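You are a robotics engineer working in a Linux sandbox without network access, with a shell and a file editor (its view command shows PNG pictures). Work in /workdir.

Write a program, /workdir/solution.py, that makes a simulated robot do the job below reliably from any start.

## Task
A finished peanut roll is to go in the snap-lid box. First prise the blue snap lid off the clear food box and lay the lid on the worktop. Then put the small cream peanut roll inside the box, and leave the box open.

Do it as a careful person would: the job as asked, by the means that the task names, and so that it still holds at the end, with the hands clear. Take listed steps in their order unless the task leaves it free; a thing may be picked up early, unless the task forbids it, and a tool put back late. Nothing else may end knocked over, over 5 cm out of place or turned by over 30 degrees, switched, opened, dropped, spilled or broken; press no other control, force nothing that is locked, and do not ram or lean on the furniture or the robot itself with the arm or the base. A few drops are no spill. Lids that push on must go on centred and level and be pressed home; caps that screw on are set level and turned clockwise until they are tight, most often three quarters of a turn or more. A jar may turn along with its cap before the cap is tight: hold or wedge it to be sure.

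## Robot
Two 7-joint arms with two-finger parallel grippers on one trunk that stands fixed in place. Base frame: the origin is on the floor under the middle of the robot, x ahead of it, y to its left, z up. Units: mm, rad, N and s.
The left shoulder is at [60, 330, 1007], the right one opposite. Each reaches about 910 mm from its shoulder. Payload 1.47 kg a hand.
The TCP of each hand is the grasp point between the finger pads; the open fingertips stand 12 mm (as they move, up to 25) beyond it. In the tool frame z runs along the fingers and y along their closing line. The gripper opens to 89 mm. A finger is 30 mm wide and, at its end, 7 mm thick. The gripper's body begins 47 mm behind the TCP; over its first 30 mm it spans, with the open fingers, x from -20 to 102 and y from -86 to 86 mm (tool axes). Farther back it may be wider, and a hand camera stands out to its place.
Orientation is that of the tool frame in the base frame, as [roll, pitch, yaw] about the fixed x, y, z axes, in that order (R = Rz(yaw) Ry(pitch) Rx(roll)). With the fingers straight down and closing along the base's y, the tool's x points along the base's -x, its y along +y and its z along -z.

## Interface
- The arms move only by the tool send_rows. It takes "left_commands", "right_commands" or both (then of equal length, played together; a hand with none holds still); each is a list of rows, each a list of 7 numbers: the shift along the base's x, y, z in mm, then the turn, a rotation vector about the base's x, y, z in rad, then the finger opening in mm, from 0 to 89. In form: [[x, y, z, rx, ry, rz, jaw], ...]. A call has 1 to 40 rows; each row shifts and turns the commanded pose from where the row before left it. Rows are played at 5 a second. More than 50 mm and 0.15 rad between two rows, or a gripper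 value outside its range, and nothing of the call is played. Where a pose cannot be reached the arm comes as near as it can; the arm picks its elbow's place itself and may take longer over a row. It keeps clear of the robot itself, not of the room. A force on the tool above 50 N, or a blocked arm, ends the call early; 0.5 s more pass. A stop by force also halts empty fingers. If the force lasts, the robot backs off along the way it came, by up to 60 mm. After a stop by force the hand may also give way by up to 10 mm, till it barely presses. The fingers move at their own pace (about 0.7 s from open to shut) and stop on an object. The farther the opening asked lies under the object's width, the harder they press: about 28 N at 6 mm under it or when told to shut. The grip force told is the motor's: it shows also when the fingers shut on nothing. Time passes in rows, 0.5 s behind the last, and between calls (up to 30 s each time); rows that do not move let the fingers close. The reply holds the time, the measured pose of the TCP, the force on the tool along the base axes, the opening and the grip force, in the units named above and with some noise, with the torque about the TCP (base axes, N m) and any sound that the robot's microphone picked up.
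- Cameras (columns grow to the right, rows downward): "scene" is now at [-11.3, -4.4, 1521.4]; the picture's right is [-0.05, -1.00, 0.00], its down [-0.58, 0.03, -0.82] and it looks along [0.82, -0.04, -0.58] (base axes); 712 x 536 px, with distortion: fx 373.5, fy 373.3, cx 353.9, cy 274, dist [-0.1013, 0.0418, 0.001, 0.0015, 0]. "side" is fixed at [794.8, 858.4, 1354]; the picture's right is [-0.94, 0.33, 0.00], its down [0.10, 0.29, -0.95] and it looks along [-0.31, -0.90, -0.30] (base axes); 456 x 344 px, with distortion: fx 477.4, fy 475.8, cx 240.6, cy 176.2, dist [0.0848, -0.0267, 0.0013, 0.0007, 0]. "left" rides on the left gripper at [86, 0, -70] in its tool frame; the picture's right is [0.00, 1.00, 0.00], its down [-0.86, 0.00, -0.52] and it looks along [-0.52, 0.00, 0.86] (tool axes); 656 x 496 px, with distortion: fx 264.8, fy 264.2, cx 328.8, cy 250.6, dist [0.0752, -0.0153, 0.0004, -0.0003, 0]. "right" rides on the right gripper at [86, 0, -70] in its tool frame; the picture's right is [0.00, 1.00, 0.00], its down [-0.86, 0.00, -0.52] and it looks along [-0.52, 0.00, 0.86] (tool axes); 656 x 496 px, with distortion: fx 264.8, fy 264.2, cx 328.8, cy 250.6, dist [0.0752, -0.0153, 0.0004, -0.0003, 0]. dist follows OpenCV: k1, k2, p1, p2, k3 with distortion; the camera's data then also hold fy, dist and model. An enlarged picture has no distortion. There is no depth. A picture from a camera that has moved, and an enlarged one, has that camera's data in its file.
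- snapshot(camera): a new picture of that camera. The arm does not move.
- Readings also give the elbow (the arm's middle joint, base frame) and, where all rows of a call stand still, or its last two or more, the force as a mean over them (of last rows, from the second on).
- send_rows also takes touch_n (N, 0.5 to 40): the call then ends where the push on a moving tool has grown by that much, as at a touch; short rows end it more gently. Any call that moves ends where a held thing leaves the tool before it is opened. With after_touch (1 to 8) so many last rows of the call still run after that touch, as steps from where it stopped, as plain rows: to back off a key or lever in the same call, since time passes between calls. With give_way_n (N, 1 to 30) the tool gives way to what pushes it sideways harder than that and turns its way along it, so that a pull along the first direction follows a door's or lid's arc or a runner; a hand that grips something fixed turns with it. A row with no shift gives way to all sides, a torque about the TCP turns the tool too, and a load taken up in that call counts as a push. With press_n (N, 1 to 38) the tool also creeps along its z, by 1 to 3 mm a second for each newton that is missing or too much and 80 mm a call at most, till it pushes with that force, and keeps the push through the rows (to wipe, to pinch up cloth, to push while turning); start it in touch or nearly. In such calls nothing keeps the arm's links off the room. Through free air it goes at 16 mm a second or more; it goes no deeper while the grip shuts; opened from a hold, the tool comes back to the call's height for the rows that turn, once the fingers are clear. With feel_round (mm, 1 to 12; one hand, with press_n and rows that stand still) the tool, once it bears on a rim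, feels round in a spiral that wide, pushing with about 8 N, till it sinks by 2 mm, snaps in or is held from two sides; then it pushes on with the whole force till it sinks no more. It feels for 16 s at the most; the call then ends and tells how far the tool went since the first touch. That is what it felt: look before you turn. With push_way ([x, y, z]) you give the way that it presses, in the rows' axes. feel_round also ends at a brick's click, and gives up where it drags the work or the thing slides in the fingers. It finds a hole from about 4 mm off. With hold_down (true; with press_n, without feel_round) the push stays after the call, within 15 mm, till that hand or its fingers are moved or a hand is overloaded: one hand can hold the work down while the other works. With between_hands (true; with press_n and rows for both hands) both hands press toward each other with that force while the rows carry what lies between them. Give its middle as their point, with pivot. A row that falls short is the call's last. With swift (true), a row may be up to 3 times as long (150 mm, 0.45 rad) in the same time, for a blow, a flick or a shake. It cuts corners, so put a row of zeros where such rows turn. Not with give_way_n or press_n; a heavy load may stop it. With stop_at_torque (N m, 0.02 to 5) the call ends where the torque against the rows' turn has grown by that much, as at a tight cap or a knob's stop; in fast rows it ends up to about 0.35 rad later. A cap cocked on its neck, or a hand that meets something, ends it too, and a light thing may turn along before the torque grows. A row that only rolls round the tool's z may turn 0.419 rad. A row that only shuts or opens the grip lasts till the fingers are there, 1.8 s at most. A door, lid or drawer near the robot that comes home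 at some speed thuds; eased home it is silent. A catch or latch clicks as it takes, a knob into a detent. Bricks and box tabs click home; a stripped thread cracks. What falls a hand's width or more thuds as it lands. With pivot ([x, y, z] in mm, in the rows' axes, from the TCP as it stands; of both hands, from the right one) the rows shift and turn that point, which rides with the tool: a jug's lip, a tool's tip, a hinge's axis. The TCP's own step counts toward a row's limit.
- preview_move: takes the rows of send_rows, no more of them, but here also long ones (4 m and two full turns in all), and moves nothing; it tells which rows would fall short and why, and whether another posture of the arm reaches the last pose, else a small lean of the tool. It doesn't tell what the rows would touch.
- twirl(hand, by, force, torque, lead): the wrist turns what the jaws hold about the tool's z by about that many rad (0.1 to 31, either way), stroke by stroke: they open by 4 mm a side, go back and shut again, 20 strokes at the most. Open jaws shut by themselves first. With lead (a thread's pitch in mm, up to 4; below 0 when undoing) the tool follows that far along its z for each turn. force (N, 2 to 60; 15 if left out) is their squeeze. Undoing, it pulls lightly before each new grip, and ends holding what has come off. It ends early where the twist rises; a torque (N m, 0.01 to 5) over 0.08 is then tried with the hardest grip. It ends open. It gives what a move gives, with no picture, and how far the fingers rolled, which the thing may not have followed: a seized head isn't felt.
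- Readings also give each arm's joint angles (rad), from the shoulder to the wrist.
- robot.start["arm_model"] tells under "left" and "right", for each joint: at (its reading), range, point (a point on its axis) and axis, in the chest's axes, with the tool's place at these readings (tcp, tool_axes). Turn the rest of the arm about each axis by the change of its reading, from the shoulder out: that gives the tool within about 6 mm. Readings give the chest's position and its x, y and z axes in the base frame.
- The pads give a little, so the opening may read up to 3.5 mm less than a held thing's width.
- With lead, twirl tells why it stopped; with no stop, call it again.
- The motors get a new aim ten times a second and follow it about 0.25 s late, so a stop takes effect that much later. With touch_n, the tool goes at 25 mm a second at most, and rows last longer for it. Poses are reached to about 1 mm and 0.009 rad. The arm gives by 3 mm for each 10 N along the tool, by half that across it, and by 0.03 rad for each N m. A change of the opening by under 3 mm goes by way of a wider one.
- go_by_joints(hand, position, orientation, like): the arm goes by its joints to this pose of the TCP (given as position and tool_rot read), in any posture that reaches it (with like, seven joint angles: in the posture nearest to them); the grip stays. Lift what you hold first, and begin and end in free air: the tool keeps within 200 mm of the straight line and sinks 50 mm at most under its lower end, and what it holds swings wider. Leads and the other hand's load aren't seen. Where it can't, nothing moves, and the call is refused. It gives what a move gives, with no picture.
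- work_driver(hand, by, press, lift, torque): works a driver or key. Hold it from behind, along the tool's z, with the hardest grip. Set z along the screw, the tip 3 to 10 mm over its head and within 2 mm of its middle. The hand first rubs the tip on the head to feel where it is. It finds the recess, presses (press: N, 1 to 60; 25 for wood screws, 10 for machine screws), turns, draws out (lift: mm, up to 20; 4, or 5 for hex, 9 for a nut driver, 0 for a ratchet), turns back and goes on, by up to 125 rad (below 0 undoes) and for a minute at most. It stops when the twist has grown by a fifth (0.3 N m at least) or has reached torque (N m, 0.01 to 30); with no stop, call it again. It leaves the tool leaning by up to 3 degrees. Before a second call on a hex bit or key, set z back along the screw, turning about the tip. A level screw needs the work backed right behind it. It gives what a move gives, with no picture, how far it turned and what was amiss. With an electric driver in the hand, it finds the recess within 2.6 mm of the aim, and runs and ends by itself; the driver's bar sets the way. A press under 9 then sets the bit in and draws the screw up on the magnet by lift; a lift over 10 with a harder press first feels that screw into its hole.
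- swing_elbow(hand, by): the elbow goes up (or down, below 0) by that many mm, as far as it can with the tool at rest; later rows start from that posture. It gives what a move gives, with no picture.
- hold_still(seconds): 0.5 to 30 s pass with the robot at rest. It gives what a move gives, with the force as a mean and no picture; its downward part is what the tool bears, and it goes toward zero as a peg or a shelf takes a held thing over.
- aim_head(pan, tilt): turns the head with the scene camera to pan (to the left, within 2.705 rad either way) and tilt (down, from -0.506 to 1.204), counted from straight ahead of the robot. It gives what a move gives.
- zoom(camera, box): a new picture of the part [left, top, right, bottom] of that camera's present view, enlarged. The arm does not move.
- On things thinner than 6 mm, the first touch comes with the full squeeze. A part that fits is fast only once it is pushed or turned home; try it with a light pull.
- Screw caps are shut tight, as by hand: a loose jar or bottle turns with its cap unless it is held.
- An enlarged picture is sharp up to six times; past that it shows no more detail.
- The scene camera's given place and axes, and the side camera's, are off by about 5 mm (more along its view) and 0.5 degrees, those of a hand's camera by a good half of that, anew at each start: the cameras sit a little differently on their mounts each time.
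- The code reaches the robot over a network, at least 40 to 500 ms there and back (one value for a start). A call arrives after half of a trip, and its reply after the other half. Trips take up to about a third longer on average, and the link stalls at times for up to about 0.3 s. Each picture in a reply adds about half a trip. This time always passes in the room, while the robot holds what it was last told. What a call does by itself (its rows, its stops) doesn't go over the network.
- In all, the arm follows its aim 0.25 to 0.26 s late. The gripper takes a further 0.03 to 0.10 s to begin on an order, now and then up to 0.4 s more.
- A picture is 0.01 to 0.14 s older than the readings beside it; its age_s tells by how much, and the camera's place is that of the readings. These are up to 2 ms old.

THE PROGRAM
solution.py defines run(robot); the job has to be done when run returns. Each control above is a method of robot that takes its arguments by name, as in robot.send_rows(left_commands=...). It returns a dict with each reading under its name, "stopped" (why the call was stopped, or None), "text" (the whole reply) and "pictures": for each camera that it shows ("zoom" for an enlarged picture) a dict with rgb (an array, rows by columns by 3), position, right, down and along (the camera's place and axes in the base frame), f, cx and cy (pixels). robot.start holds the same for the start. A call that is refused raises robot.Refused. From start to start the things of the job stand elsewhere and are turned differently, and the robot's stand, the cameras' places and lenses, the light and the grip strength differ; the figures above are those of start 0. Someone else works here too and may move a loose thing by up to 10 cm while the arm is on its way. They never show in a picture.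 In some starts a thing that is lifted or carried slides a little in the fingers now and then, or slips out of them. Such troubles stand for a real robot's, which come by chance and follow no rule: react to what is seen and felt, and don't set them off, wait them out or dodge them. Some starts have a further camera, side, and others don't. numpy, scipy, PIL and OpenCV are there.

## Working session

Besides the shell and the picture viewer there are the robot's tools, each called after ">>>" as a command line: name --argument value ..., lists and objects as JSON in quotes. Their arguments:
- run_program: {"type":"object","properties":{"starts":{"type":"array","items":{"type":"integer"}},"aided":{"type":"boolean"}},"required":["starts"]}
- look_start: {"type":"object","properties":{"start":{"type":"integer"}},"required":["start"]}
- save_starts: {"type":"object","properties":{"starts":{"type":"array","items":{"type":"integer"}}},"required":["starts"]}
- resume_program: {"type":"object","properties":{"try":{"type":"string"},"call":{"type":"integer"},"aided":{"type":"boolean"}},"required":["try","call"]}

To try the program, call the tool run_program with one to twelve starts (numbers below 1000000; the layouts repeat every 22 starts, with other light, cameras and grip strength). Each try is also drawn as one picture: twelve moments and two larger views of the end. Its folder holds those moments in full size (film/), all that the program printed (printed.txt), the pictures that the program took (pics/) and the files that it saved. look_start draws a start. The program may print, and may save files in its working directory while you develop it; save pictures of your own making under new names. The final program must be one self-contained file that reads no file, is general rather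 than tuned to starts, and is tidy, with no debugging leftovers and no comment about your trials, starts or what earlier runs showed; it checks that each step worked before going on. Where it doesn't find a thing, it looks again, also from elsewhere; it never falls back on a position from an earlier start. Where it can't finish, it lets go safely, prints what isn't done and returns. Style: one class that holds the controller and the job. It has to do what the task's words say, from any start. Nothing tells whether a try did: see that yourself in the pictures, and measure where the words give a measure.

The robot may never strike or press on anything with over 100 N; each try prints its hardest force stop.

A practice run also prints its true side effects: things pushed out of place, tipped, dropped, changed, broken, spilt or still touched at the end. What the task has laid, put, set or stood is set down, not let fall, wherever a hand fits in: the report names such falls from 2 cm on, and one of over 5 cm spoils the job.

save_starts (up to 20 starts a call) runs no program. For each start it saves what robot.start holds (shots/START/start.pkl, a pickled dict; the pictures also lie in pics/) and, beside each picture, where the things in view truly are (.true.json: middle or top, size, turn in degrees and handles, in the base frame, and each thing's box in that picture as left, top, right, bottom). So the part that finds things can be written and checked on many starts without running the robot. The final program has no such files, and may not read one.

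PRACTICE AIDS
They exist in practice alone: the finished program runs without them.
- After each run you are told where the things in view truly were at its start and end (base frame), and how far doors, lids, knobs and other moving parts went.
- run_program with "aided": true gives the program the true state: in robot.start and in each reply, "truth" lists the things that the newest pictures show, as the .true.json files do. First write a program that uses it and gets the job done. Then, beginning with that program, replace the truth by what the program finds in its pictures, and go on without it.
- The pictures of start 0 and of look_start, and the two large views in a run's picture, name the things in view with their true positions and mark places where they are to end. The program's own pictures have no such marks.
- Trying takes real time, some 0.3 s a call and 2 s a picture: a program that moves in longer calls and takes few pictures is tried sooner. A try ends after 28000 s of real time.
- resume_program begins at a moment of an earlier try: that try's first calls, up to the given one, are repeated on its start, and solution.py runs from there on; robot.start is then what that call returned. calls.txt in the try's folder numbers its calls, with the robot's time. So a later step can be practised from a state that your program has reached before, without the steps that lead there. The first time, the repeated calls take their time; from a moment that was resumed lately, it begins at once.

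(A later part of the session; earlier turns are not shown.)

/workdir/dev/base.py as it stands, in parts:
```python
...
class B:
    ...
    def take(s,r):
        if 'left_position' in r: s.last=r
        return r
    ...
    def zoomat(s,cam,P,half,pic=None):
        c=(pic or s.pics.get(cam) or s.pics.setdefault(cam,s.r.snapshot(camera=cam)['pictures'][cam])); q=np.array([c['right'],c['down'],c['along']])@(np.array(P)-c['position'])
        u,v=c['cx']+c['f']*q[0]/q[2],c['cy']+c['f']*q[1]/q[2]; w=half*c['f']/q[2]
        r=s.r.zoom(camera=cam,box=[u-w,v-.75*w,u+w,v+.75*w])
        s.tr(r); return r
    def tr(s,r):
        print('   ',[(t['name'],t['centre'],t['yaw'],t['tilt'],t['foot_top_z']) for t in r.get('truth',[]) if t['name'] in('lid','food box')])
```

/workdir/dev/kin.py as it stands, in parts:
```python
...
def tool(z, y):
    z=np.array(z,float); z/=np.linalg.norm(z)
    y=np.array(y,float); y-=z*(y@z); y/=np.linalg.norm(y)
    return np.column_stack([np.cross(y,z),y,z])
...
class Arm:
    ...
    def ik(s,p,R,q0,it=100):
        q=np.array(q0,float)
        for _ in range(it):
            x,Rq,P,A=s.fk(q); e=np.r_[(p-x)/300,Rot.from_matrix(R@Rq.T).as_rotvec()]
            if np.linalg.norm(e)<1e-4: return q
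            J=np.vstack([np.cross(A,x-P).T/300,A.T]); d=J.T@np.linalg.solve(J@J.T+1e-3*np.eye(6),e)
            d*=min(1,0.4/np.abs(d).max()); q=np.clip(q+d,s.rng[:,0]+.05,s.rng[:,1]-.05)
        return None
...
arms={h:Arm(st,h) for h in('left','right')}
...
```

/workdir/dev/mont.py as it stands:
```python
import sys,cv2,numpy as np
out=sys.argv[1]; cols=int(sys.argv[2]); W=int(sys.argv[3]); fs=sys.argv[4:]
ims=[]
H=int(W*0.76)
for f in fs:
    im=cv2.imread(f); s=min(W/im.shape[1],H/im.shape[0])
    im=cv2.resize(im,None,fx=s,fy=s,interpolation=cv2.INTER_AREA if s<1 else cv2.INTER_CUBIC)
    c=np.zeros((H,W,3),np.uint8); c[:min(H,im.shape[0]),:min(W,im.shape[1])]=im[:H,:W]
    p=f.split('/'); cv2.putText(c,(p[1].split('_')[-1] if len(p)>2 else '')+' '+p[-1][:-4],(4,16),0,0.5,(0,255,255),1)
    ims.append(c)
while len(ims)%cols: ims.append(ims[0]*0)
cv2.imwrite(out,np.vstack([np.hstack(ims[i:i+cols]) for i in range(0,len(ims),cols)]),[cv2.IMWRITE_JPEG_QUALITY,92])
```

View /workdir/dev/m.jpg

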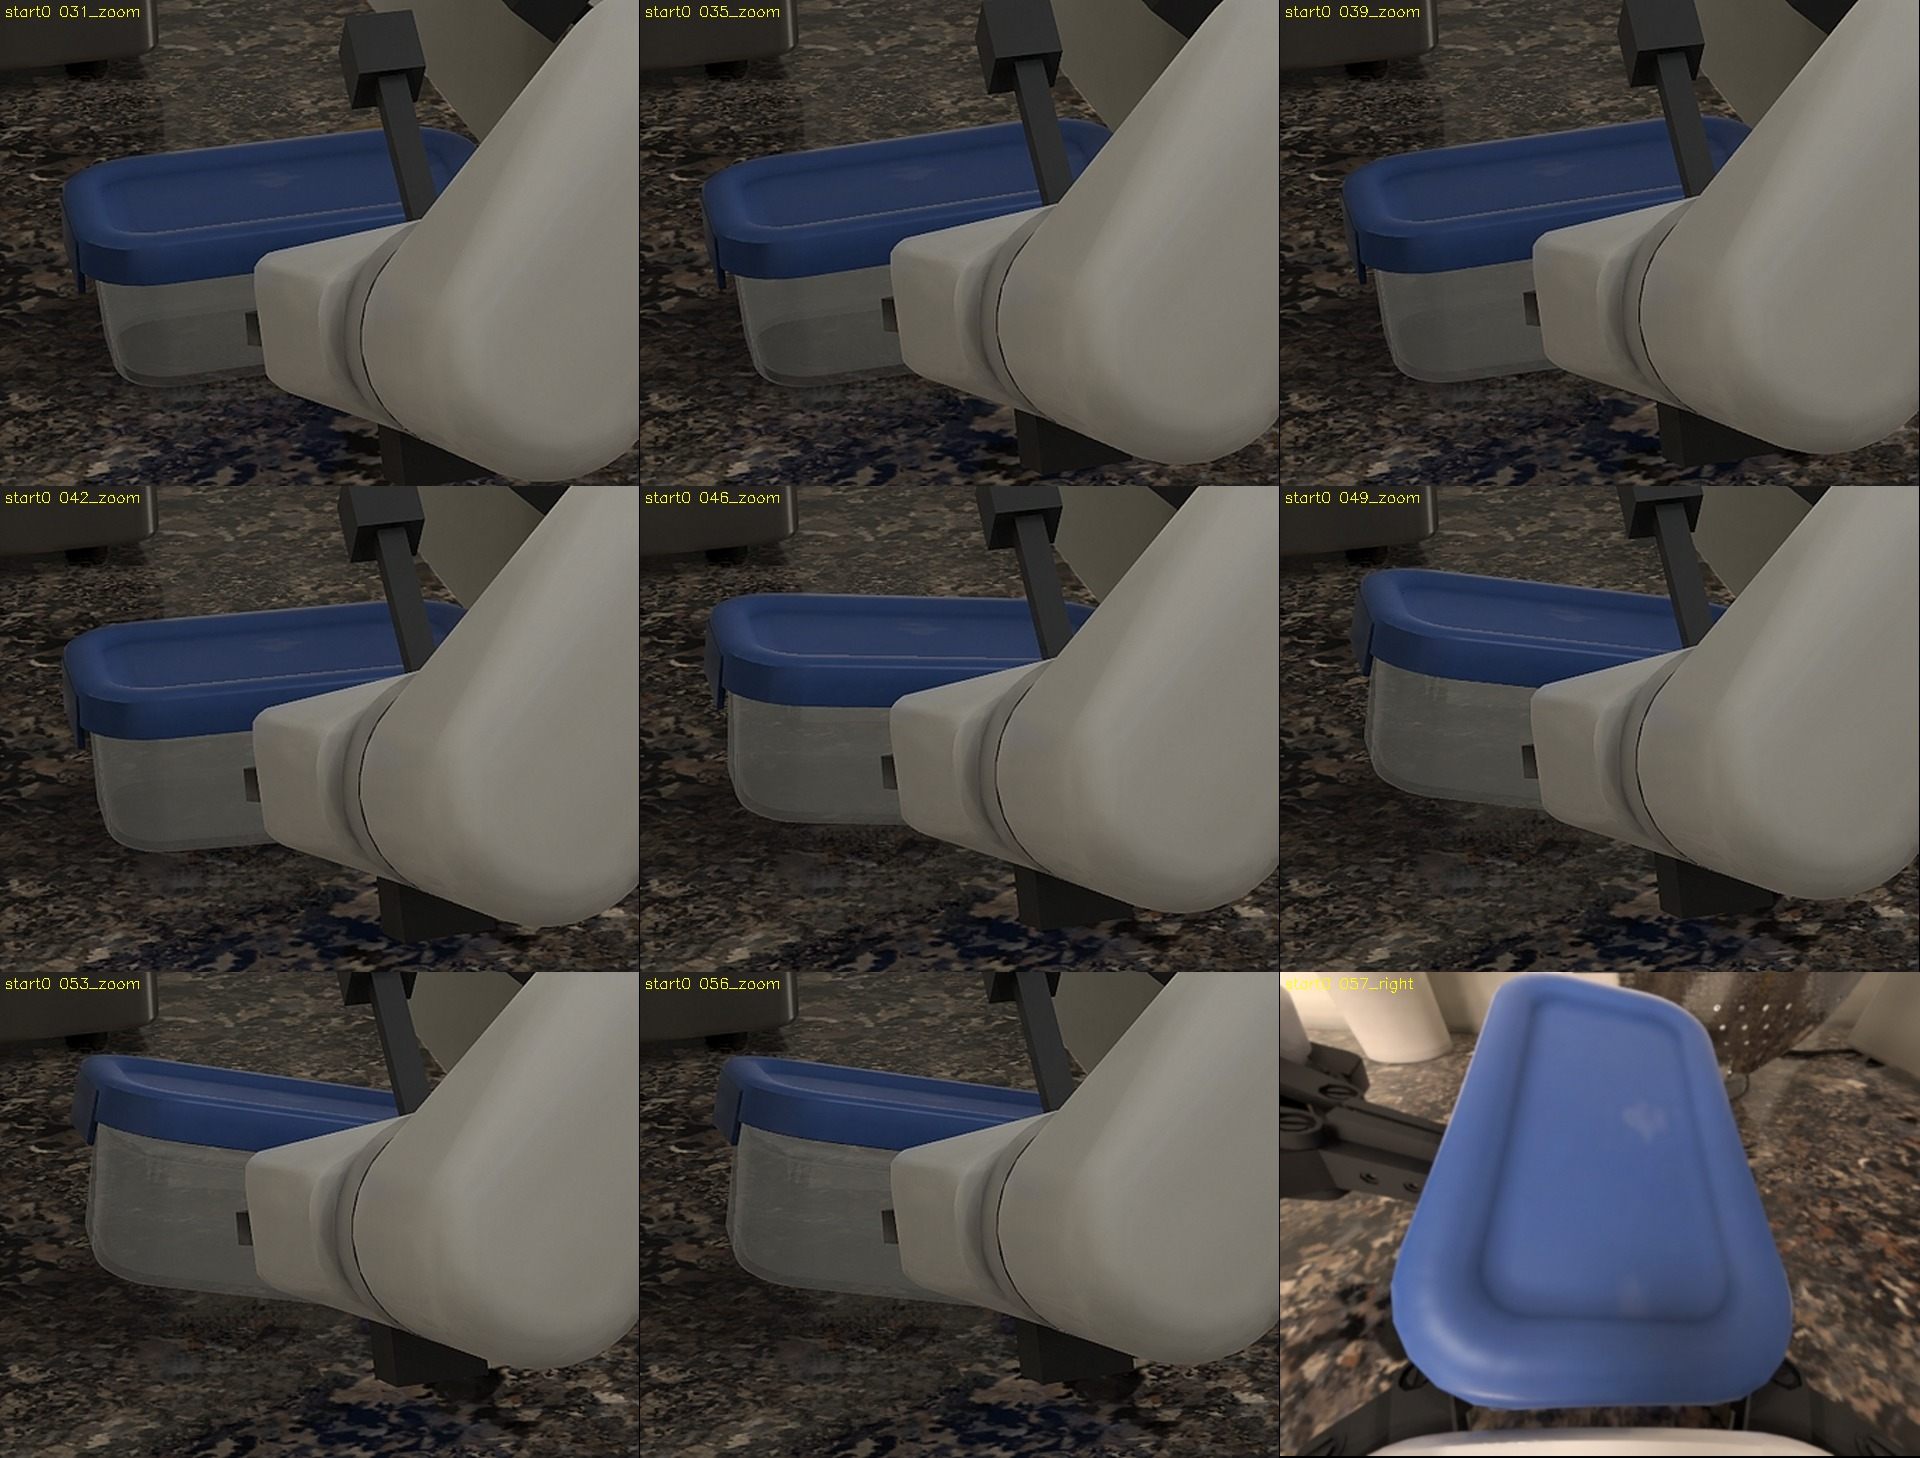

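```bash
cd /workdir; cat >> dev/base.py <<'EOF'
    def rel(s,h,d,n=1,still=0,**kw):
        rows=[[*[float(v)/n for v in d],0,0,0,s.jaw[h]]]*n+[[0,0,0,0,0,0,s.jaw[h]]]*still
        r=s.take(s.r.send_rows(**{h+'_commands':rows},**kw)); s.brief(h); return r
    def brief(s,h):
        r=s.last; o='right' if h=='left' else 'left'
        print(h,r['time'],r[h+'_position'],'F',r.get(h+'_mean force',r[h+'_wrist_force']),'other',r[o+'_position'],r.get(o+'_mean force',r[o+'_wrist_force']),(r['stopped'] or '')[:60],[l for l in r['text'].split('\n') if not l.startswith(('left','right','chest','head','time','stopped'))])
EOF
cat dev/base.py > solution.py; cat >> solution.py <<'EOF'
def run(robot):
    b=B(robot); b.jaw['right']=0; b.jaw['left']=0
    c=np.array([602,-178,0.])
    for i in range(16):
        r=b.rel('left',[0,0,0.3],1,3)
        if 'pop' in r['text']: print(r); break
    b.zoomat('side',c+[-20,0,910],130)
    b.rel('left',[0,0,2],1,3)
    b.zoomat('side',c+[-20,0,910],130)
    b.rel('left',[0,40,0],8,3)
    b.zoomat('side',c+[-20,0,910],130)
    b.rel('left',[0,0,-4],1,3)
    b.rel('left',[0,-40,0],8,3)
    for i in range(10):
        r=b.rel('left',[0,0,0.6],1,3)
        b.tr(robot.snapshot(camera='side')) if i%2 else 0
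EOF
```

```text
(no output)
```

>>> resume_program --try "runs/004_start0" --call 22 --aided true

```text
start 0: the program ran to its end; ended at 77 s after 30 calls; force stops 0; side effects: food box is still touched; food box/cap is still touched; picture: runs/006_start0/film.png
truly, at the start (base frame, mm): food box middle [600.0, -177.0, 900.0], turned 0.0 degrees; frying cupboard worktop top [758.0, -280.0, 870.0], turned -90.0 degrees; dropped peanut roll middle [511.0, 70.0, 875.0], turned 111.0 degrees; lid middle [600.0, -177.0, 929.0], turned 0.0 degrees; kitchen scale tare button middle [512.0, 445.0, 929.0], slid to -0.0 (shut 0.0, open 2.0)
truly, at the end (base frame, mm): food box middle [602.0, -178.0, 901.0], turned -1.0 degrees; frying cupboard worktop top [758.0, -280.0, 870.0], turned -90.0 degrees; dropped peanut roll middle [511.0, 70.0, 875.0], turned 111.0 degrees; lid middle [602.0, -178.0, 933.0], turned -1.0 degrees; colander middle [850.0, -300.0, 932.0], turned 0.0 degrees; kitchen roll middle [958.0, 93.0, 985.0], turned 0.0 degrees; bag of flour middle [848.0, -240.0, 594.0], turned -84.0 degrees; left frying cupboard door middle [507.0, 19.0, 490.0], turned to 0.0 degrees (shut 0.0, open 108.0)
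truly, parts that move: kitchen scale tare button slides from 0 (shut) to 2 (open) mm: -0 at the start, -0 to -0 on the way, -0 at the end; left frying cupboard door turns from 0 (shut) to 108 (open) degrees: 0 at the start, 0 to 0 on the way, 0 at the end
.0, -177.0, 900.0], -1.0, 0, [870.0, 931.0]), ('lid', [602.0, -178.0, 931.0], -1.0, 1, [921.0, 941.0])]
left 48.3 [586.7, -107.3, 917.9] F [-0.23, 0.01, -0.03] other [544.1, -176.7, 893.2] [-0.07, 0.18, -0.04]  []
    [('food box', [602.0, -178.0, 900.0], -1.0, 0, [870.0, 931.0]), ('lid', [602.0, -178.0, 932.0], -1.0, 2, [920.0, 944.0])]
left 51.9 [586.5, -67.6, 917.3] F [0.22, -0.19, 0.1] other [544.1, -176.6, 893.2] [-0.31, 0.08, -0.16]  []
    [('food box', [602.0, -178.0, 900.0], -1.0, 0, [870.0, 931.0]), ('lid', [602.0, -177.0, 931.0], -1.0, 0, [922.0, 939.0])]
left 54.8 [586.6, -67.8, 913.4] F [0.09, -0.15, 0.01] other [544.1, -176.6, 893.2] [-0.29, 0.09, -0.15]  []
left 57.9 [586.9, -107.4, 913.1] F [-0.25, -0.11, -0.15] other [544.1, -176.6, 893.2] [-0.07, 0.02, 0.1]  []
left 59.5 [586.9, -107.4, 913.1] F [0.13, 0.16, -0.1] other [544.1, -176.6, 893.2] [0.13, -0.16, -0.08]  []
left 61.2 [586.8, -107.3, 914.0] F [-0.11, 0.26, -0.04] other [544.1, -176.6, 893.2] [-0.38, 0.27, 0.06]  []
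    [('food box', [602.0, -178.0, 900.0], -1.0, 0, [870.0, 931.0]), ('lid', [602.0, -177.0, 931.0], -1.0, 0, [922.0, 940.0])]
left 63.4 [586.9, -107.6, 915.2] F [0.01, 0.0, 0.11] other [544.1, -176.6, 893.2] [-0.13, -0.32, -0.11]  []
left 65.0 [586.9, -107.6, 915.1] F [0.12, 0.01, 0.03] other [544.1, -176.6, 893.2] [-0.05, -0.12, 0.28]  []
    [('food box', [602.0, -178.0, 900.0], -1.0, 0, [870.0, 931.0]), ('lid', [602.0, -178.0, 931.0], -1.0, 1, [922.0, 941.0])]
left 67.2 [586.9, -107.6, 915.1] F [-0.28, 0.49, -0.33] other [544.2, -176.6, 893.2] [-0.21, -0.06, 0.35]  []
left 68.9 [586.9, -107.5, 916.1] F [-0.04, 0.02, -0.33] other [544.1, -176.6, 893.2] [-0.25, 0.21, 0.0]  []
    [('food box', [602.0, -178.0, 900.0], -1.0, 0, [870.0, 931.0]), ('lid', [602.0, -178.0, 932.0], -1.0, 1, [921.0, 942.0])]
left 71.0 [586.9, -106.4, 917.1] F [0.08, 0.03, -0.12] other [544.1, -176.6, 893.2] [0.19, 0.06, 0.05]  []
left 72.7 [587.1, -106.2, 918.0] F [-0.31, 0.17, -0.33] other [544.2, -176.6, 893.2] [-0.14, 0.14, 0.02]  []
    [('food box', [602.0, -178.0, 900.0], -1.0, 0, [870.0, 931.0]), ('lid', [602.0, -178.0, 933.0], -1.0, 2, [920.0, 945.0])]
left 74.8 [587.1, -106.2, 918.0] F [0.09, 0.02, -0.47] other [544.2, -176.6, 893.2] [0.11, 0.0, 0.1]  []
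left 76.5 [586.4, -106.6, 918.5] F [0.65, 0.5, -0.01] other [543.9, -176.6, 893.5] [-0.67, -0.36, 0.72]  []
    [('food box', [602.0, -178.0, 901.0], -1.0, 0, [870.0, 931.0]), ('lid', [602.0, -178.0, 933.0], -1.0, 2, [921.0, 945.0])]
```

```bash
cd /workdir; cat runs/006_start0/printed.txt | cut -c1-1300
```

```text
left 34.8 [586.4, -107.5, 912.7] F [-0.02, 0.07, 0.01] other [544.1, -176.6, 893.2] [-0.3, 0.21, -0.13]  []
left 36.5 [586.4, -107.5, 912.7] F [-0.21, 0.08, 0.24] other [544.1, -176.6, 893.2] [-0.1, 0.12, 0.33]  []
left 38.1 [586.3, -107.5, 913.1] F [0.11, 0.1, 0.33] other [544.2, -176.6, 893.5] [-0.13, 0.28, 0.53]  []
left 39.8 [586.4, -107.6, 913.1] F [0.0, 0.06, -0.24] other [544.2, -176.6, 893.4] [-0.16, -0.24, 1.19]  []
left 41.4 [586.2, -106.8, 913.7] F [-0.24, 0.06, -0.38] other [544.2, -176.6, 893.5] [0.03, -0.17, 1.47]  []
left 43.1 [586.2, -106.8, 913.7] F [0.09, -0.25, -0.07] other [544.2, -176.6, 893.5] [-0.01, -0.17, 1.38]  []
left 45.5 [587.0, -107.4, 916.8] F [-0.26, 0.73, -0.93] other [544.0, -176.3, 893.2] [0.29, -0.53, 1.81]  ['heard: pop']
{'stopped': None, 'text': "time: 45.5\nleft_position: [587.0, -107.4, 916.8]\nleft_tool_rot: [-3.138, -1.224, -1.578]\nleft_wrist_force: [0.1, -0.3, 0.5]\nleft_mean force: [-0.26, 0.73, -0.93]\nleft_torque: [0.0, 0.0, 0.0]\nleft_gripper_width: 0.1\nleft_finger_force: 22.7\nleft_joint angles: [0.532, 0.614, -0.117, 1.695, 1.634, 1.066, -2.231]\nleft_elbow: [243.1, 224.8, 1218.9]\nright_position: [544.0, -176.3, 893.2]\nright_tool_rot: [3.135, -1.275, -0.003]\nright_wrist_force: [-0.2, -0.6, 0.9]\nright_mean force: [0.29, -0.53, 1.81]\nright_torque: [-0.05, -0.02, 0.02]\nright_gripper_width: 77.8\nright_finger_force: 28.2\nright_joint angles: [0.827, 0.534, -0.227, 2.616, 0.613, -1.206, 0.094]\nright_elbow: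 [198.6, -195.7, 1232.8]\nleft joints allow a turn about the tool's z of: [0.698, -5.236]\nchest position: [-0.2, -0.2, 1007.1]\nchest axes: [[1.0, 0.0, 0.0], [0.0, 1.0, 0.0], [0.0, 0.0, 1.0]]\nhead pan, tilt: [-0.049, 0.614]\nheard: pop", 'time': 45.5, 'left_position': [587.0, -107.4, 916.8], 'left_tool_rot': [-3.138, -1.224, -1.578], 'left_wrist_force': [0.1, -0.3, 0.5], 'left_mean force': [-0.26, 0.73, -0.93], 'left_torque': [0.0, 0.0, 0.0], 'left_gripper_width': 0.1, 'left_finger_force': 22.7, 'left_joint angles': [0.532, 0.614, -0.117, 1.695, 1.634, 1.066, -2.231], 'left_elb
    [('food box', [602.0, -177.0, 900.0], -1.0, 0, [870.0, 931.0]), ('lid', [602.0, -178.0, 931.0], -1.0, 1, [921.0, 941.0])]
left 48.3 [586.7, -107.3, 917.9] F [-0.23, 0.01, -0.03] other [544.1, -176.7, 893.2] [-0.07, 0.18, -0.04]  []
    [('food box', [602.0, -178.0, 900.0], -1.0, 0, [870.0, 931.0]), ('lid', [602.0, -178.0, 932.0], -1.0, 2, [920.0, 944.0])]
left 51.9 [586.5, -67.6, 917.3] F [0.22, -0.19, 0.1] other [544.1, -176.6, 893.2] [-0.31, 0.08, -0.16]  []
    [('food box', [602.0, -178.0, 900.0], -1.0, 0, [870.0, 931.0]), ('lid', [602.0, -177.0, 931.0], -1.0, 0, [922.0, 939.0])]
left 54.8 [586.6, -67.8, 913.4] F [0.09, -0.15, 0.01] other [544.1, -176.6, 893.2] [-0.29, 0.09, -0.15]  []
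left 57.9 [586.9, -107.4, 913.1] F [-0.25, -0.11, -0.15] other [544.1, -176.6, 893.2] [-0.07, 0.02, 0.1]  []
left 59.5 [586.9, -107.4, 913.1] F [0.13, 0.16, -0.1] other [544.1, -176.6, 893.2] [0.13, -0.16, -0.08]  []
left 61.2 [586.8, -107.3, 914.0] F [-0.11, 0.26, -0.04] other [544.1, -176.6, 893.2] [-0.38, 0.27, 0.06]  []
    [('food box', [602.0, -178.0, 900.0], -1.0, 0, [870.0, 931.0]), ('lid', [602.0, -177.0, 931.0], -1.0, 0, [922.0, 940.0])]
left 63.4 [586.9, -107.6, 915.2] F [0.01, 0.0, 0.11] other [544.1, -176.6, 893.2] [-0.13, -0.32, -0.11]  []
left 65.0 [586.9, -107.6, 915.1] F [0.12, 0.01, 0.03] other [544.1, -176.6, 893.2] [-0.05, -0.12, 0.28]  []
    [('food box', [602.0, -178.0, 900.0], -1.0, 0, [870.0, 931.0]), ('lid', [602.0, -178.0, 931.0], -1.0, 1, [922.0, 941.0])]
left 67.2 [586.9, -107.6, 915.1] F [-0.28, 0.49, -0.33] other [544.2, -176.6, 893.2] [-0.21, -0.06, 0.35]  []
left 68.9 [586.9, -107.5, 916.1] F [-0.04, 0.02, -0.33] other [544.1, -176.6, 893.2] [-0.25, 0.21, 0.0]  []
    [('food box', [602.0, -178.0, 900.0], -1.0, 0, [870.0, 931.0]), ('lid', [602.0, -178.0, 932.0], -1.0, 1, [921.0, 942.0])]
left 71.0 [586.9, -106.4, 917.1] F [0.08, 0.03, -0.12] other [544.1, -176.6, 893.2] [0.19, 0.06, 0.05]  []
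left 72.7 [587.1, -106.2, 918.0] F [-0.31, 0.17, -0.33] other [544.2, -176.6, 893.2] [-0.14, 0.14, 0.02]  []
    [('food box', [602.0, -178.0, 900.0], -1.0, 0, [870.0, 931.0]), ('lid', [602.0, -178.0, 933.0], -1.0, 2, [920.0, 945.0])]
left 74.8 [587.1, -106.2, 918.0] F [0.09, 0.02, -0.47] other [544.2, -176.6, 893.2] [0.11, 0.0, 0.1]  []
left 76.5 [586.4, -106.6, 918.5] F [0.65, 0.5, -0.01] other [543.9, -176.6, 893.5] [-0.67, -0.36, 0.72]  []
    [('food box', [602.0, -178.0, 901.0], -1.0, 0, [870.0, 931.0]), ('lid', [602.0, -178.0, 933.0], -1.0, 2, [921.0, 945.0])]
```

```bash
cd /workdir; cat > dev/t4.py <<'EOF'
import sys; sys.path.insert(0,'dev')
from kin import *
np.set_printoptions(precision=2,suppress=True,linewidth=200)
def carryR(h,lean,pitch):
    s=1 if h=='left' else -1
    R0=tool([0,0,-1],[s,0,0]); assert R0[1,0]*s>0
    return Rot.from_euler('y',-pitch,degrees=True).as_matrix()@Rot.from_euler('x',-s*lean,degrees=True).as_matrix()@R0
for lean,pitch in ((15,0),(15,25),(20,35)):
    R=carryR('left',lean,pitch); print(lean,pitch,R[:,2])
    for x in (480,530,600,650,700,750):
        row=[]
        for y in (-300,-250,-200,-150,-100,0,100,150,200,250):
            p=np.array([x,y+49,928.])-R@[-15,0,24]
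            q=arms['left'].ik(p,R,[0.6,0.4,0,1.5,0.3,1.2,2.2])
            row.append('      --      ' if q is None else '%4.1f %4.1f %4.1f'%(q[3],q[5],q[6]))
        print(x,' | '.join(row))
EOF
python3 dev/t4.py
```

```text
15 0 [ 0.   -0.26 -0.97]
480  1.2  1.1  2.4 |  1.4  1.0  2.3 |  1.6  0.9  2.2 |  1.8  0.9  2.1 |  1.9  0.9  2.1 |  2.1  0.9  1.9 |  2.2  1.0  1.7 |  2.3  1.0  1.6 |  2.3  1.0  1.5 |  2.2  1.1  1.4
530  0.9  1.2  2.4 |  1.2  1.1  2.3 |  1.4  1.0  2.2 |  1.6  1.0  2.1 |  1.7  1.0  2.0 |  1.9  1.0  1.8 |  2.0  1.0  1.6 |  2.1  1.0  1.5 |  2.1  1.0  1.4 |  2.1  1.1  1.3
600       --       |  0.5  1.4  2.2 |  1.0  1.2  2.1 |  1.3  1.1  2.1 |  1.4  1.1  2.0 |  1.6  1.0  1.8 |  1.8  1.1  1.6 |  1.8  1.1  1.5 |  1.8  1.1  1.4 |  1.8  1.2  1.3
650       --       |       --       |       --       |  0.9  1.3  2.1 |  1.1  1.2  2.0 |  1.4  1.1  1.8 |  1.5  1.2  1.6 |  1.5  1.2  1.5 |  1.5  1.2  1.4 |  1.5  1.2  1.3
700       --       |       --       |       --       |       --       |       --       |  1.0  1.3  1.8 |  1.2  1.3  1.6 |  1.2  1.3  1.5 |  1.2  1.3  1.4 |  1.2  1.3  1.4
750       --       |       --       |       --       |       --       |       --       |       --       |  0.6  1.5  1.7 |  0.7  1.5  1.6 |  0.7  1.5  1.5 |  0.7  1.5  1.4
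15 25 [ 0.41 -0.26 -0.88]
480  1.6  0.6  2.7 |  1.8  0.5  2.7 |  2.0  0.4  2.6 |  2.2  0.4  2.5 |  2.3  0.3  2.4 |  2.5  0.3  2.1 |  2.6  0.3  1.7 |  2.7  0.4  1.6 |  2.7  0.4  1.4 |  2.7  0.5  1.3
530  1.5  0.6  2.6 |  1.7  0.5  2.5 |  1.9  0.5  2.5 |  2.0  0.4  2.4 |  2.2  0.4  2.3 |  2.4  0.3  2.0 |  2.5  0.3  1.6 |  2.5  0.4  1.4 |  2.5  0.4  1.3 |  2.5  0.5  1.1
600  1.2  0.7  2.4 |  1.4  0.6  2.4 |  1.6  0.5  2.3 |  1.8  0.5  2.2 |  1.9  0.4  2.1 |  2.1  0.4  1.8 |  2.2  0.4  1.5 |  2.3  0.4  1.3 |  2.3  0.5  1.2 |  2.2  0.5  1.0
650  0.8  0.9  2.3 |  1.2  0.7  2.3 |  1.4  0.6  2.2 |  1.6  0.5  2.1 |  1.7  0.5  2.0 |  1.9  0.4  1.7 |  2.0  0.4  1.4 |  2.1  0.5  1.3 |  2.1  0.5  1.1 |  2.1  0.6  1.0
700       --       |  0.8  0.9  2.2 |  1.1  0.7  2.1 |  1.3  0.6  2.1 |  1.5  0.6  2.0 |  1.7  0.5  1.7 |  1.8  0.5  1.4 |  1.9  0.5  1.3 |  1.9  0.6  1.2 |  1.8  0.6  1.0
750       --       |       --       |  0.5  1.0  2.1 |  1.0  0.8  2.0 |  1.2  0.7  1.9 |  1.5  0.6  1.7 |  1.6  0.6  1.5 |  1.6  0.6  1.3 |  1.6  0.7  1.2 |  1.6  0.7  1.1
20 35 [ 0.54 -0.34 -0.77]
480  1.8  0.3  2.9 |  2.0  0.2  2.9 |  2.1  0.2  2.9 |  2.3  0.1  2.9 |  2.4  0.1  2.9 |  2.7 -0.0  2.0 |  2.8  0.0  1.5 |  2.8  0.1  1.3 |  2.8  0.2  1.2 |  2.8  0.3  1.0
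530  1.7  0.3  2.7 |  1.9  0.2  2.7 |  2.0  0.2  2.7 |  2.2  0.1  2.6 |  2.3  0.0  2.5 |  2.5 -0.0  1.7 |  2.6  0.1  1.2 |  2.6  0.1  1.1 |  2.6  0.2  0.9 |  2.6  0.3  0.8
600  1.4  0.4  2.5 |  1.6  0.3  2.4 |  1.8  0.2  2.3 |  2.0  0.1  2.2 |  2.1  0.1  2.1 |  2.3  0.1  1.4 |  2.3  0.2  0.9 |  2.3  0.3  0.8 |  2.3  0.3  0.6 |  2.3  0.4  0.6
650  1.2  0.4  2.4 |  1.4  0.3  2.3 |  1.6  0.2  2.2 |  1.8  0.2  2.1 |  1.9  0.1  1.9 |  2.1  0.1  1.4 |  2.2  0.2  0.9 |  2.2  0.3  0.8 |  2.2  0.4  0.7 |  2.1  0.5  0.6
700  0.9  0.6  2.3 |  1.2  0.4  2.2 |  1.4  0.3  2.1 |  1.6  0.3  2.0 |  1.7  0.2  1.8 |  1.9  0.2  1.5 |  2.0  0.3  1.0 |  2.0  0.3  0.9 |  2.0  0.4  0.7 |  2.0  0.5  0.6
750       --       |  0.8  0.6  2.1 |  1.1  0.5  2.0 |  1.3  0.4  1.9 |  1.5  0.3  1.8 |  1.7  0.3  1.5 |  1.8  0.3  1.1 |  1.8  0.4  1.0 |  1.8  0.5  0.8 |  1.8  0.5  0.7
```

```bash
cd /workdir; sed -n 28,38p runs/006_start0/calls.txt; cat > dev/base.py <<'EOF'
import math, pickle
import numpy as np, cv2
from scipy.spatial.transform import Rotation as Rot
HANDS=('left','right')
def tool(z, y):
    z=np.array(z,float); z/=np.linalg.norm(z)
    y=np.array(y,float); y-=z*(y@z); y/=np.linalg.norm(y)
    return np.column_stack([np.cross(y,z),y,z])
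def turn(ax,deg): return Rot.from_euler(ax,deg,degrees=True).as_matrix()
def carryR(h,lean,pitch):
    s=1 if h=='left' else -1
    return turn('y',-pitch)@turn('x',-s*lean)@tool([0,0,-1],[s,0,0])
class B:
    def __init__(s, robot):
        s.r=robot; s.last=robot.start; s.jaw={h:min(89,robot.start[h+'_gripper_width']) for h in HANDS}; s.pics={}
        s.aim={h:(s.pos(h),s.rot(h)) for h in HANDS}
    def pos(s,h): return np.array(s.last[h+'_position'],float)
    def rot(s,h): return Rot.from_euler('xyz',s.last[h+'_tool_rot']).as_matrix()
    def take(s,r):
        if 'left_position' in r: s.last=r
        return r
    def go(s,goals,step=40,still=0,**kw):
        n=1;D={}
        for h,(p,R) in goals.items():
            p0,R0=s.aim[h]; p=p0 if p is None else np.array(p,float); R=R0 if R is None else R
            d=p-p0; w=Rot.from_matrix(R@R0.T).as_rotvec(); D[h]=(d,w); s.aim[h]=(p,R)
            n=max(n,math.ceil(max(np.linalg.norm(d)/step,np.linalg.norm(w)/0.13)))
        rows={h+'_commands':[[*map(float,d/n),*map(float,w/n),float(s.jaw[h])]]*n+[[0,0,0,0,0,0,float(s.jaw[h])]]*still for h,(d,w) in D.items()}
        r=s.take(s.r.send_rows(**rows,**kw))
        for h in goals:
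            err=s.pos(h)-s.aim[h][0]
            if r['stopped'] or 'press_n' in kw: s.aim[h]=(s.pos(h),s.aim[h][1])
            print(h,r['time'],r[h+'_position'],'err',err.round(1),'F',r.get(h+'_mean force',r[h+'_wrist_force']),'w',r[h+'_gripper_width'],(r['stopped'] or '')[:90],[l for l in r['text'].split('\n') if not l.startswith(('left','right','chest','head','time','stopped'))])
        return r
    def move(s,h,p=None,R=None,jaw=None,**kw):
        if jaw is not None: s.jaw[h]=jaw
        return s.go({h:(p,R)},**kw)
    def rel(s,h,d,**kw): return s.move(h,s.aim[h][0]+d,**kw)
    def truth(s,name,r=None):
        for x in (r or s.last)['truth']:
            if x['name']==name: return x
    def joints(s,h,p,R,like):
        r=s.take(s.r.go_by_joints(hand=h,position=[float(v) for v in p],orientation=[float(v) for v in Rot.from_matrix(R).as_euler('xyz')],like=like))
        s.aim[h]=(np.array(p,float),R)
        print(h,'joints',r['time'],r[h+'_position'],r['stopped'],'q',r[h+'_joint angles']); return r
    def zoomat(s,cam,P,half,pic=None):
        c=(pic or s.pics.get(cam) or s.pics.setdefault(cam,s.r.snapshot(camera=cam)['pictures'][cam])); q=np.array([c['right'],c['down'],c['along']])@(np.array(P)-c['position'])
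        u,v=c['cx']+c['f']*q[0]/q[2],c['cy']+c['f']*q[1]/q[2]; w=half*c['f']/q[2]
        r=s.r.zoom(camera=cam,box=[u-w,v-.75*w,u+w,v+.75*w])
        s.tr(r); return r
    def tr(s,r):
        print('   ',[(t['name'],t['centre'],t['yaw'],t['tilt'],t['foot_top_z']) for t in r.get('truth',[]) if t['name'] in('lid','food box','dropped peanut roll')])
EOF
cat dev/base.py > solution.py; cat >> solution.py <<'EOF'
def run(robot):
    b=B(robot); b.jaw['right']=0; b.jaw['left']=0
    c=np.array([602,-177.5,0.])
    b.rel('left',[0,30,120])
    b.move('right',jaw=89,still=3)
    b.rel('right',[-80,0,15],step=15)
    b.rel('right',[0,0,100])
    b.jaw['right']=0
    R={h:carryR(h,15,20) for h in HANDS}; S={'left':1,'right':-1}
    def at(h,y,z,cc=c): return cc+[0,S[h]*y,z]-R[h]@[-15,0,24]
    b.joints('left',at('left',160,1020),R['left'],[0.8,0.5,0,1.7,0.3,0.7,2.2])
    b.joints('right',at('right',90,1020),R['right'],[0.2,0.3,0,2.0,0.3,0.7,1.4])
    b.move('right')
    # fingertip probe on the worktop
    b.move('left',at('left',160,900))
    b.move('left',at('left',160,860),touch_n=2,step=5); print('tip',b.pos('left')+b.rot('left')@[-15,0,24])
    b.move('left',at('left',160,980))
    b.go({h:(at(h,62,980),R[h]) for h in HANDS})
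    b.go({h:(at(h,62,930),R[h]) for h in HANDS})
    b.zoomat('scene',c+[0,0,930],170)
    robot.snapshot(camera='left'); robot.snapshot(camera='right')
    r=b.go({h:(at(h,44,930),R[h]) for h in HANDS},step=2,touch_n=2); print([b.pos(h)+b.rot(h)@[-15,0,24]-c for h in HANDS])
    b.zoomat('scene',c+[0,0,930],170)
    mid=c+[0,0,930]
    r=b.go({h:(None,None) for h in HANDS},still=5,press_n=6,between_hands=True,pivot=list(mid-b.pos('right'))); print(r['text']);print([b.pos(h)+b.rot(h)@[-15,0,24]-c for h in HANDS])
    b.zoomat('scene',c+[0,0,930],170)
    r=b.go({h:(b.aim[h][0]+[0,0,30],None) for h in HANDS},step=5,still=2,press_n=6,between_hands=True,pivot=list(mid-b.pos('right'))); print(r['text']);print([b.pos(h)+b.rot(h)@[-15,0,24]-c for h in HANDS])
    b.zoomat('scene',c+[0,0,930],170)
    b.zoomat('side',c+[0,0,930],170)
    robot.snapshot(camera='left'); robot.snapshot(camera='right')
EOF
```

```text
28 43.1 s send_rows
29 45.5 s send_rows
30 45.9 s snapshot
31 46.4 s zoom
32 48.3 s send_rows
33 48.7 s zoom
34 51.9 s send_rows
35 52.2 s zoom
36 54.8 s send_rows
37 57.9 s send_rows
38 59.5 s send_rows
```

>>> resume_program --try "runs/006_start0" --call 34 --aided true

```text
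start 0: the program ran to its end; ended at 90 s after 26 calls; force stops 0; side effects: food box/cap is still touched; picture: runs/007_start0/film.png
truly, at the start (base frame, mm): food box middle [600.0, -177.0, 900.0], turned 0.0 degrees; frying cupboard worktop top [758.0, -280.0, 870.0], turned -90.0 degrees; dropped peanut roll middle [511.0, 70.0, 875.0], turned 111.0 degrees; lid middle [600.0, -177.0, 929.0], turned 0.0 degrees; kitchen scale tare button middle [512.0, 445.0, 929.0], slid to -0.0 (shut 0.0, open 2.0)
truly, at the end (base frame, mm): food box middle [603.0, -178.0, 900.0], turned -2.0 degrees; frying cupboard worktop top [758.0, -280.0, 870.0], turned -90.0 degrees; dropped peanut roll middle [511.0, 70.0, 875.0], turned 111.0 degrees; lid middle [603.0, -178.0, 960.0], turned -2.0 degrees; colander middle [850.0, -300.0, 932.0], turned 0.0 degrees; kitchen roll middle [958.0, 93.0, 985.0], turned 0.0 degrees; fryer basket middle [692.0, -640.0, 1023.0], turned -90.0 degrees; deep fryer middle [758.0, -640.0, 970.0], turned -90.0 degrees; deep fryer cord middle [974.0, -451.0, 904.0]
truly, parts that move: kitchen scale tare button slides from 0 (shut) to 2 (open) mm: -0 at the start, -0 to -0 on the way, -0 at the end; left frying cupboard door turns from 0 (shut) to 108 (open) degrees: 0 at the start, 0 to 0 on the way, 0 at the end; deep fryer heat dial turns from 270 (shut) to 0 (open) degrees: 270 at the start, 270 to 270 on the way, 270 at the end
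[-2.778, 0.241, -1.489]
right_wrist_force: [0.4, -6.3, 0.6]
right_mean force: [0.15, -5.28, 0.18]
right_torque: [-0.11, -0.01, -0.03]
right_gripper_width: 0.0
right_finger_force: 22.4
right_joint angles: [0.213, 0.042, -0.112, 2.18, 0.41, 0.583, 1.328]
right_elbow: [123.0, -320.4, 1296.0]
left joints allow a turn about the tool's z of: [5.76, -1.222]
right joints allow a turn about the tool's z of: [1.745, -4.363]
chest position: [-0.2, -0.2, 1007.1]
chest axes: [[1.0, 0.0, 0.0], [0.0, 1.0, 0.0], [0.0, 0.0, 1.0]]
head pan, tilt: [-0.049, 0.614]
[array([  1.89292676,  48.3350296 , 930.68083047]), array([ 2.79104104e-01, -4.88490397e+01,  9.30897364e+02])]
    [('food box', [603.0, -178.0, 900.0], -2.0, 0, [870.0, 931.0]), ('dropped peanut roll', [511.0, 70.0, 875.0], 111.0, 6, [869.0, 880.0]), ('lid', [603.0, -178.0, 931.0], -2.0, 0, [922.0, 939.0])]
left 87.1 [597.1, -108.6, 977.6] err [ 0.   0.  -1.3] F [-0.45, 6.11, -0.57] w 0.0  []
right 87.1 [595.2, -247.0, 978.7] err [-0.2 -0.1 -0.4] F [-0.02, -5.57, 0.03] w 0.0  []
time: 87.1
left_position: [597.1, -108.6, 977.6]
left_tool_rot: [2.782, 0.239, 1.485]
left_wrist_force: [-0.7, 5.9, -0.2]
left_mean force: [-0.45, 6.11, -0.57]
left_torque: [0.13, -0.02, 0.04]
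left_gripper_width: 0.0
left_finger_force: 21.4
left_joint angles: [0.843, 0.473, -0.19, 1.539, 0.105, 0.709, 2.155]
left_elbow: [187.4, 204.6, 1244.8]
right_position: [595.2, -247.0, 978.7]
right_tool_rot: [-2.778, 0.241, -1.487]
right_wrist_force: [1.0, -5.3, -0.4]
right_mean force: [-0.02, -5.57, 0.03]
right_torque: [-0.1, -0.04, -0.04]
right_gripper_width: 0.0
right_finger_force: 22.0
right_joint angles: [0.208, 0.002, -0.115, 2.14, 0.367, 0.658, 1.374]
right_elbow: [112.6, -324.9, 1298.3]
left joints allow a turn about the tool's z of: [5.76, -1.222]
right joints allow a turn about the tool's z of: [1.571, -4.363]
chest position: [-0.2, -0.2, 1007.1]
chest axes: [[1.0, 0.0, 0.0], [0.0, 1.0, 0.0], [0.0, 0.0, 1.0]]
head pan, tilt: [-0.049, 0.614]
[array([  1.80981775,  48.35768303, 959.32456404]), array([ 3.79884529e-02, -4.89353226e+01,  9.60497364e+02])]
    [('food box', [603.0, -178.0, 900.0], -2.0, 0, [870.0, 931.0]), ('dropped peanut roll', [511.0, 70.0, 875.0], 111.0, 6, [869.0, 880.0]), ('lid', [603.0, -178.0, 960.0], -2.0, 1, [951.0, 969.0])]
    [('food box', [603.0, -178.0, 900.0], -2.0, 0, [870.0, 931.0]), ('dropped peanut roll', [511.0, 70.0, 875.0], 111.0, 6, [869.0, 880.0]), ('lid', [603.0, -178.0, 960.0], -2.0, 1, [951.0, 969.0])]
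```

```bash
cd /workdir; cat runs/007_start0/printed.txt | cut -c1-300 | grep -v -e '^left_' -e '^right_' -e ^chest -e ^head; python3 dev/mont.py dev/m.jpg 3 640 $(ls runs/007_start0/pics/*.png | grep -v -e 000_ -e scene -e side| tail -9)
```

```text
left 52.7 [585.3, -36.9, 1037.4] err [-0.8  0.8  0.4] F [-0.6, 1.0, 0.6] w 0.0  []
right 54.6 [544.0, -176.4, 893.3] err [0.1 0.  0. ] F [0.18, -0.04, 0.08] w 88.7  []
right 56.6 [464.3, -177.9, 909.1] err [ 0.4 -1.5  0.8] F [0.5, -0.4, 0.7] w 88.7  []
right 58.1 [461.3, -176.8, 1009.3] err [-2.6 -0.4  1. ] F [-0.8, -0.9, 0.1] w 88.7  []
left joints 63.6 [595.8, 3.4, 1037.7] None q [0.744, 0.202, -0.232, 1.749, 0.154, 0.773, 1.967]
right joints 66.8 [595.7, -289.0, 1038.3] None q [0.162, -0.056, -0.169, 2.025, 0.342, 0.852, 1.333]
right 68.5 [595.8, -288.2, 1037.9] err [ 0.4  0.  -0.2] F [-0.16, -0.09, 0.34] w 0.0  []
left 70.2 [595.1, 1.6, 917.4] err [-0.3 -1.6 -0.7] F [-0.8, -0.3, 0.8] w 0.0  []
left 72.3 [595.4, 2.9, 897.1] err [ 0.  -0.3 19. ] F [0.7, 0.6, -0.4] w 0.0 stopped in row 6 (left hand): the force on the tool changed by as much as was asked; the c []
tip [602.04056953 -17.80248887 878.98067907]
left 73.8 [594.3, 3.3, 998.0] err [-1.1  0.1 -0.1] F [0.0, 0.2, -1.0] w 0.0  []
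left 75.2 [595.6, -94.3, 999.2] err [0.2 0.5 1.1] F [0.8, -0.2, 0.0] w 0.0  []
right 75.2 [595.1, -259.6, 999.1] err [-0.3  0.6  1. ] F [0.9, -0.4, 0.3] w 0.0  []
left 76.5 [595.2, -95.3, 949.7] err [-0.2 -0.5  1.6] F [0.0, -0.5, 1.1] w 0.0  []
right 76.5 [593.6, -260.8, 949.5] err [-1.8 -0.6  1.4] F [-0.5, 0.6, 0.1] w 0.0  []
    [('food box', [602.0, -178.0, 900.0], -1.0, 0, [870.0, 931.0]), ('dropped peanut roll', [511.0, 70.0, 875.0], 111.0, 6, [869.0, 880.0]), ('lid', [602.0, -177.0, 931.0], -1.0, 0, [922.0, 939.0])]
left 81.5 [595.8, -108.1, 948.9] err [0.4 4.7 0.8] F [-0.5, 0.7, -0.7] w 0.0 stopped in row 9 (left hand): the force on the tool changed by as much as was asked; the c []
right 81.5 [594.9, -247.2, 948.9] err [-0.5 -5.   0.8] F [0.2, -0.8, -0.1] w 0.0 stopped in row 9 (left hand): the force on the tool changed by as much as was asked; the c []
[array([4.40569529e-01, 4.86975111e+01, 9.30780679e+02]), array([-4.33603468e-01, -4.90336507e+01,  9.30748935e+02])]
    [('food box', [602.0, -178.0, 900.0], -2.0, 0, [870.0, 931.0]), ('dropped peanut roll', [511.0, 70.0, 875.0], 111.0, 6, [869.0, 880.0]), ('lid', [602.0, -178.0, 931.0], -2.0, 0, [922.0, 939.0])]
left 84.2 [597.1, -108.6, 948.9] err [ 1.3 -0.5  0. ] F [-0.27, 5.31, 1.09] w 0.0  []
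right 84.2 [595.4, -246.9, 949.1] err [0.5 0.3 0.2] F [0.15, -5.28, 0.18] w 0.0  []
time: 84.2
left joints allow a turn about the tool's z of: [5.76, -1.222]
right joints allow a turn about the tool's z of: [1.745, -4.363]
[array([  1.89292676,  48.3350296 , 930.68083047]), array([ 2.79104104e-01, -4.88490397e+01,  9.30897364e+02])]
    [('food box', [603.0, -178.0, 900.0], -2.0, 0, [870.0, 931.0]), ('dropped peanut roll', [511.0, 70.0, 875.0], 111.0, 6, [869.0, 880.0]), ('lid', [603.0, -178.0, 931.0], -2.0, 0, [922.0, 939.0])]
left 87.1 [597.1, -108.6, 977.6] err [ 0.   0.  -1.3] F [-0.45, 6.11, -0.57] w 0.0  []
right 87.1 [595.2, -247.0, 978.7] err [-0.2 -0.1 -0.4] F [-0.02, -5.57, 0.03] w 0.0  []
time: 87.1
left joints allow a turn about the tool's z of: [5.76, -1.222]
right joints allow a turn about the tool's z of: [1.571, -4.363]
[array([  1.80981775,  48.35768303, 959.32456404]), array([ 3.79884529e-02, -4.89353226e+01,  9.60497364e+02])]
    [('food box', [603.0, -178.0, 900.0], -2.0, 0, [870.0, 931.0]), ('dropped peanut roll', [511.0, 70.0, 875.0], 111.0, 6, [869.0, 880.0]), ('lid', [603.0, -178.0, 960.0], -2.0, 1, [951.0, 969.0])]
    [('food box', [603.0, -178.0, 900.0], -2.0, 0, [870.0, 931.0]), ('dropped peanut roll', [511.0, 70.0, 875.0], 111.0, 6, [869.0, 880.0]), ('lid', [603.0, -178.0, 960.0], -2.0, 1, [951.0, 969.0])]
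```

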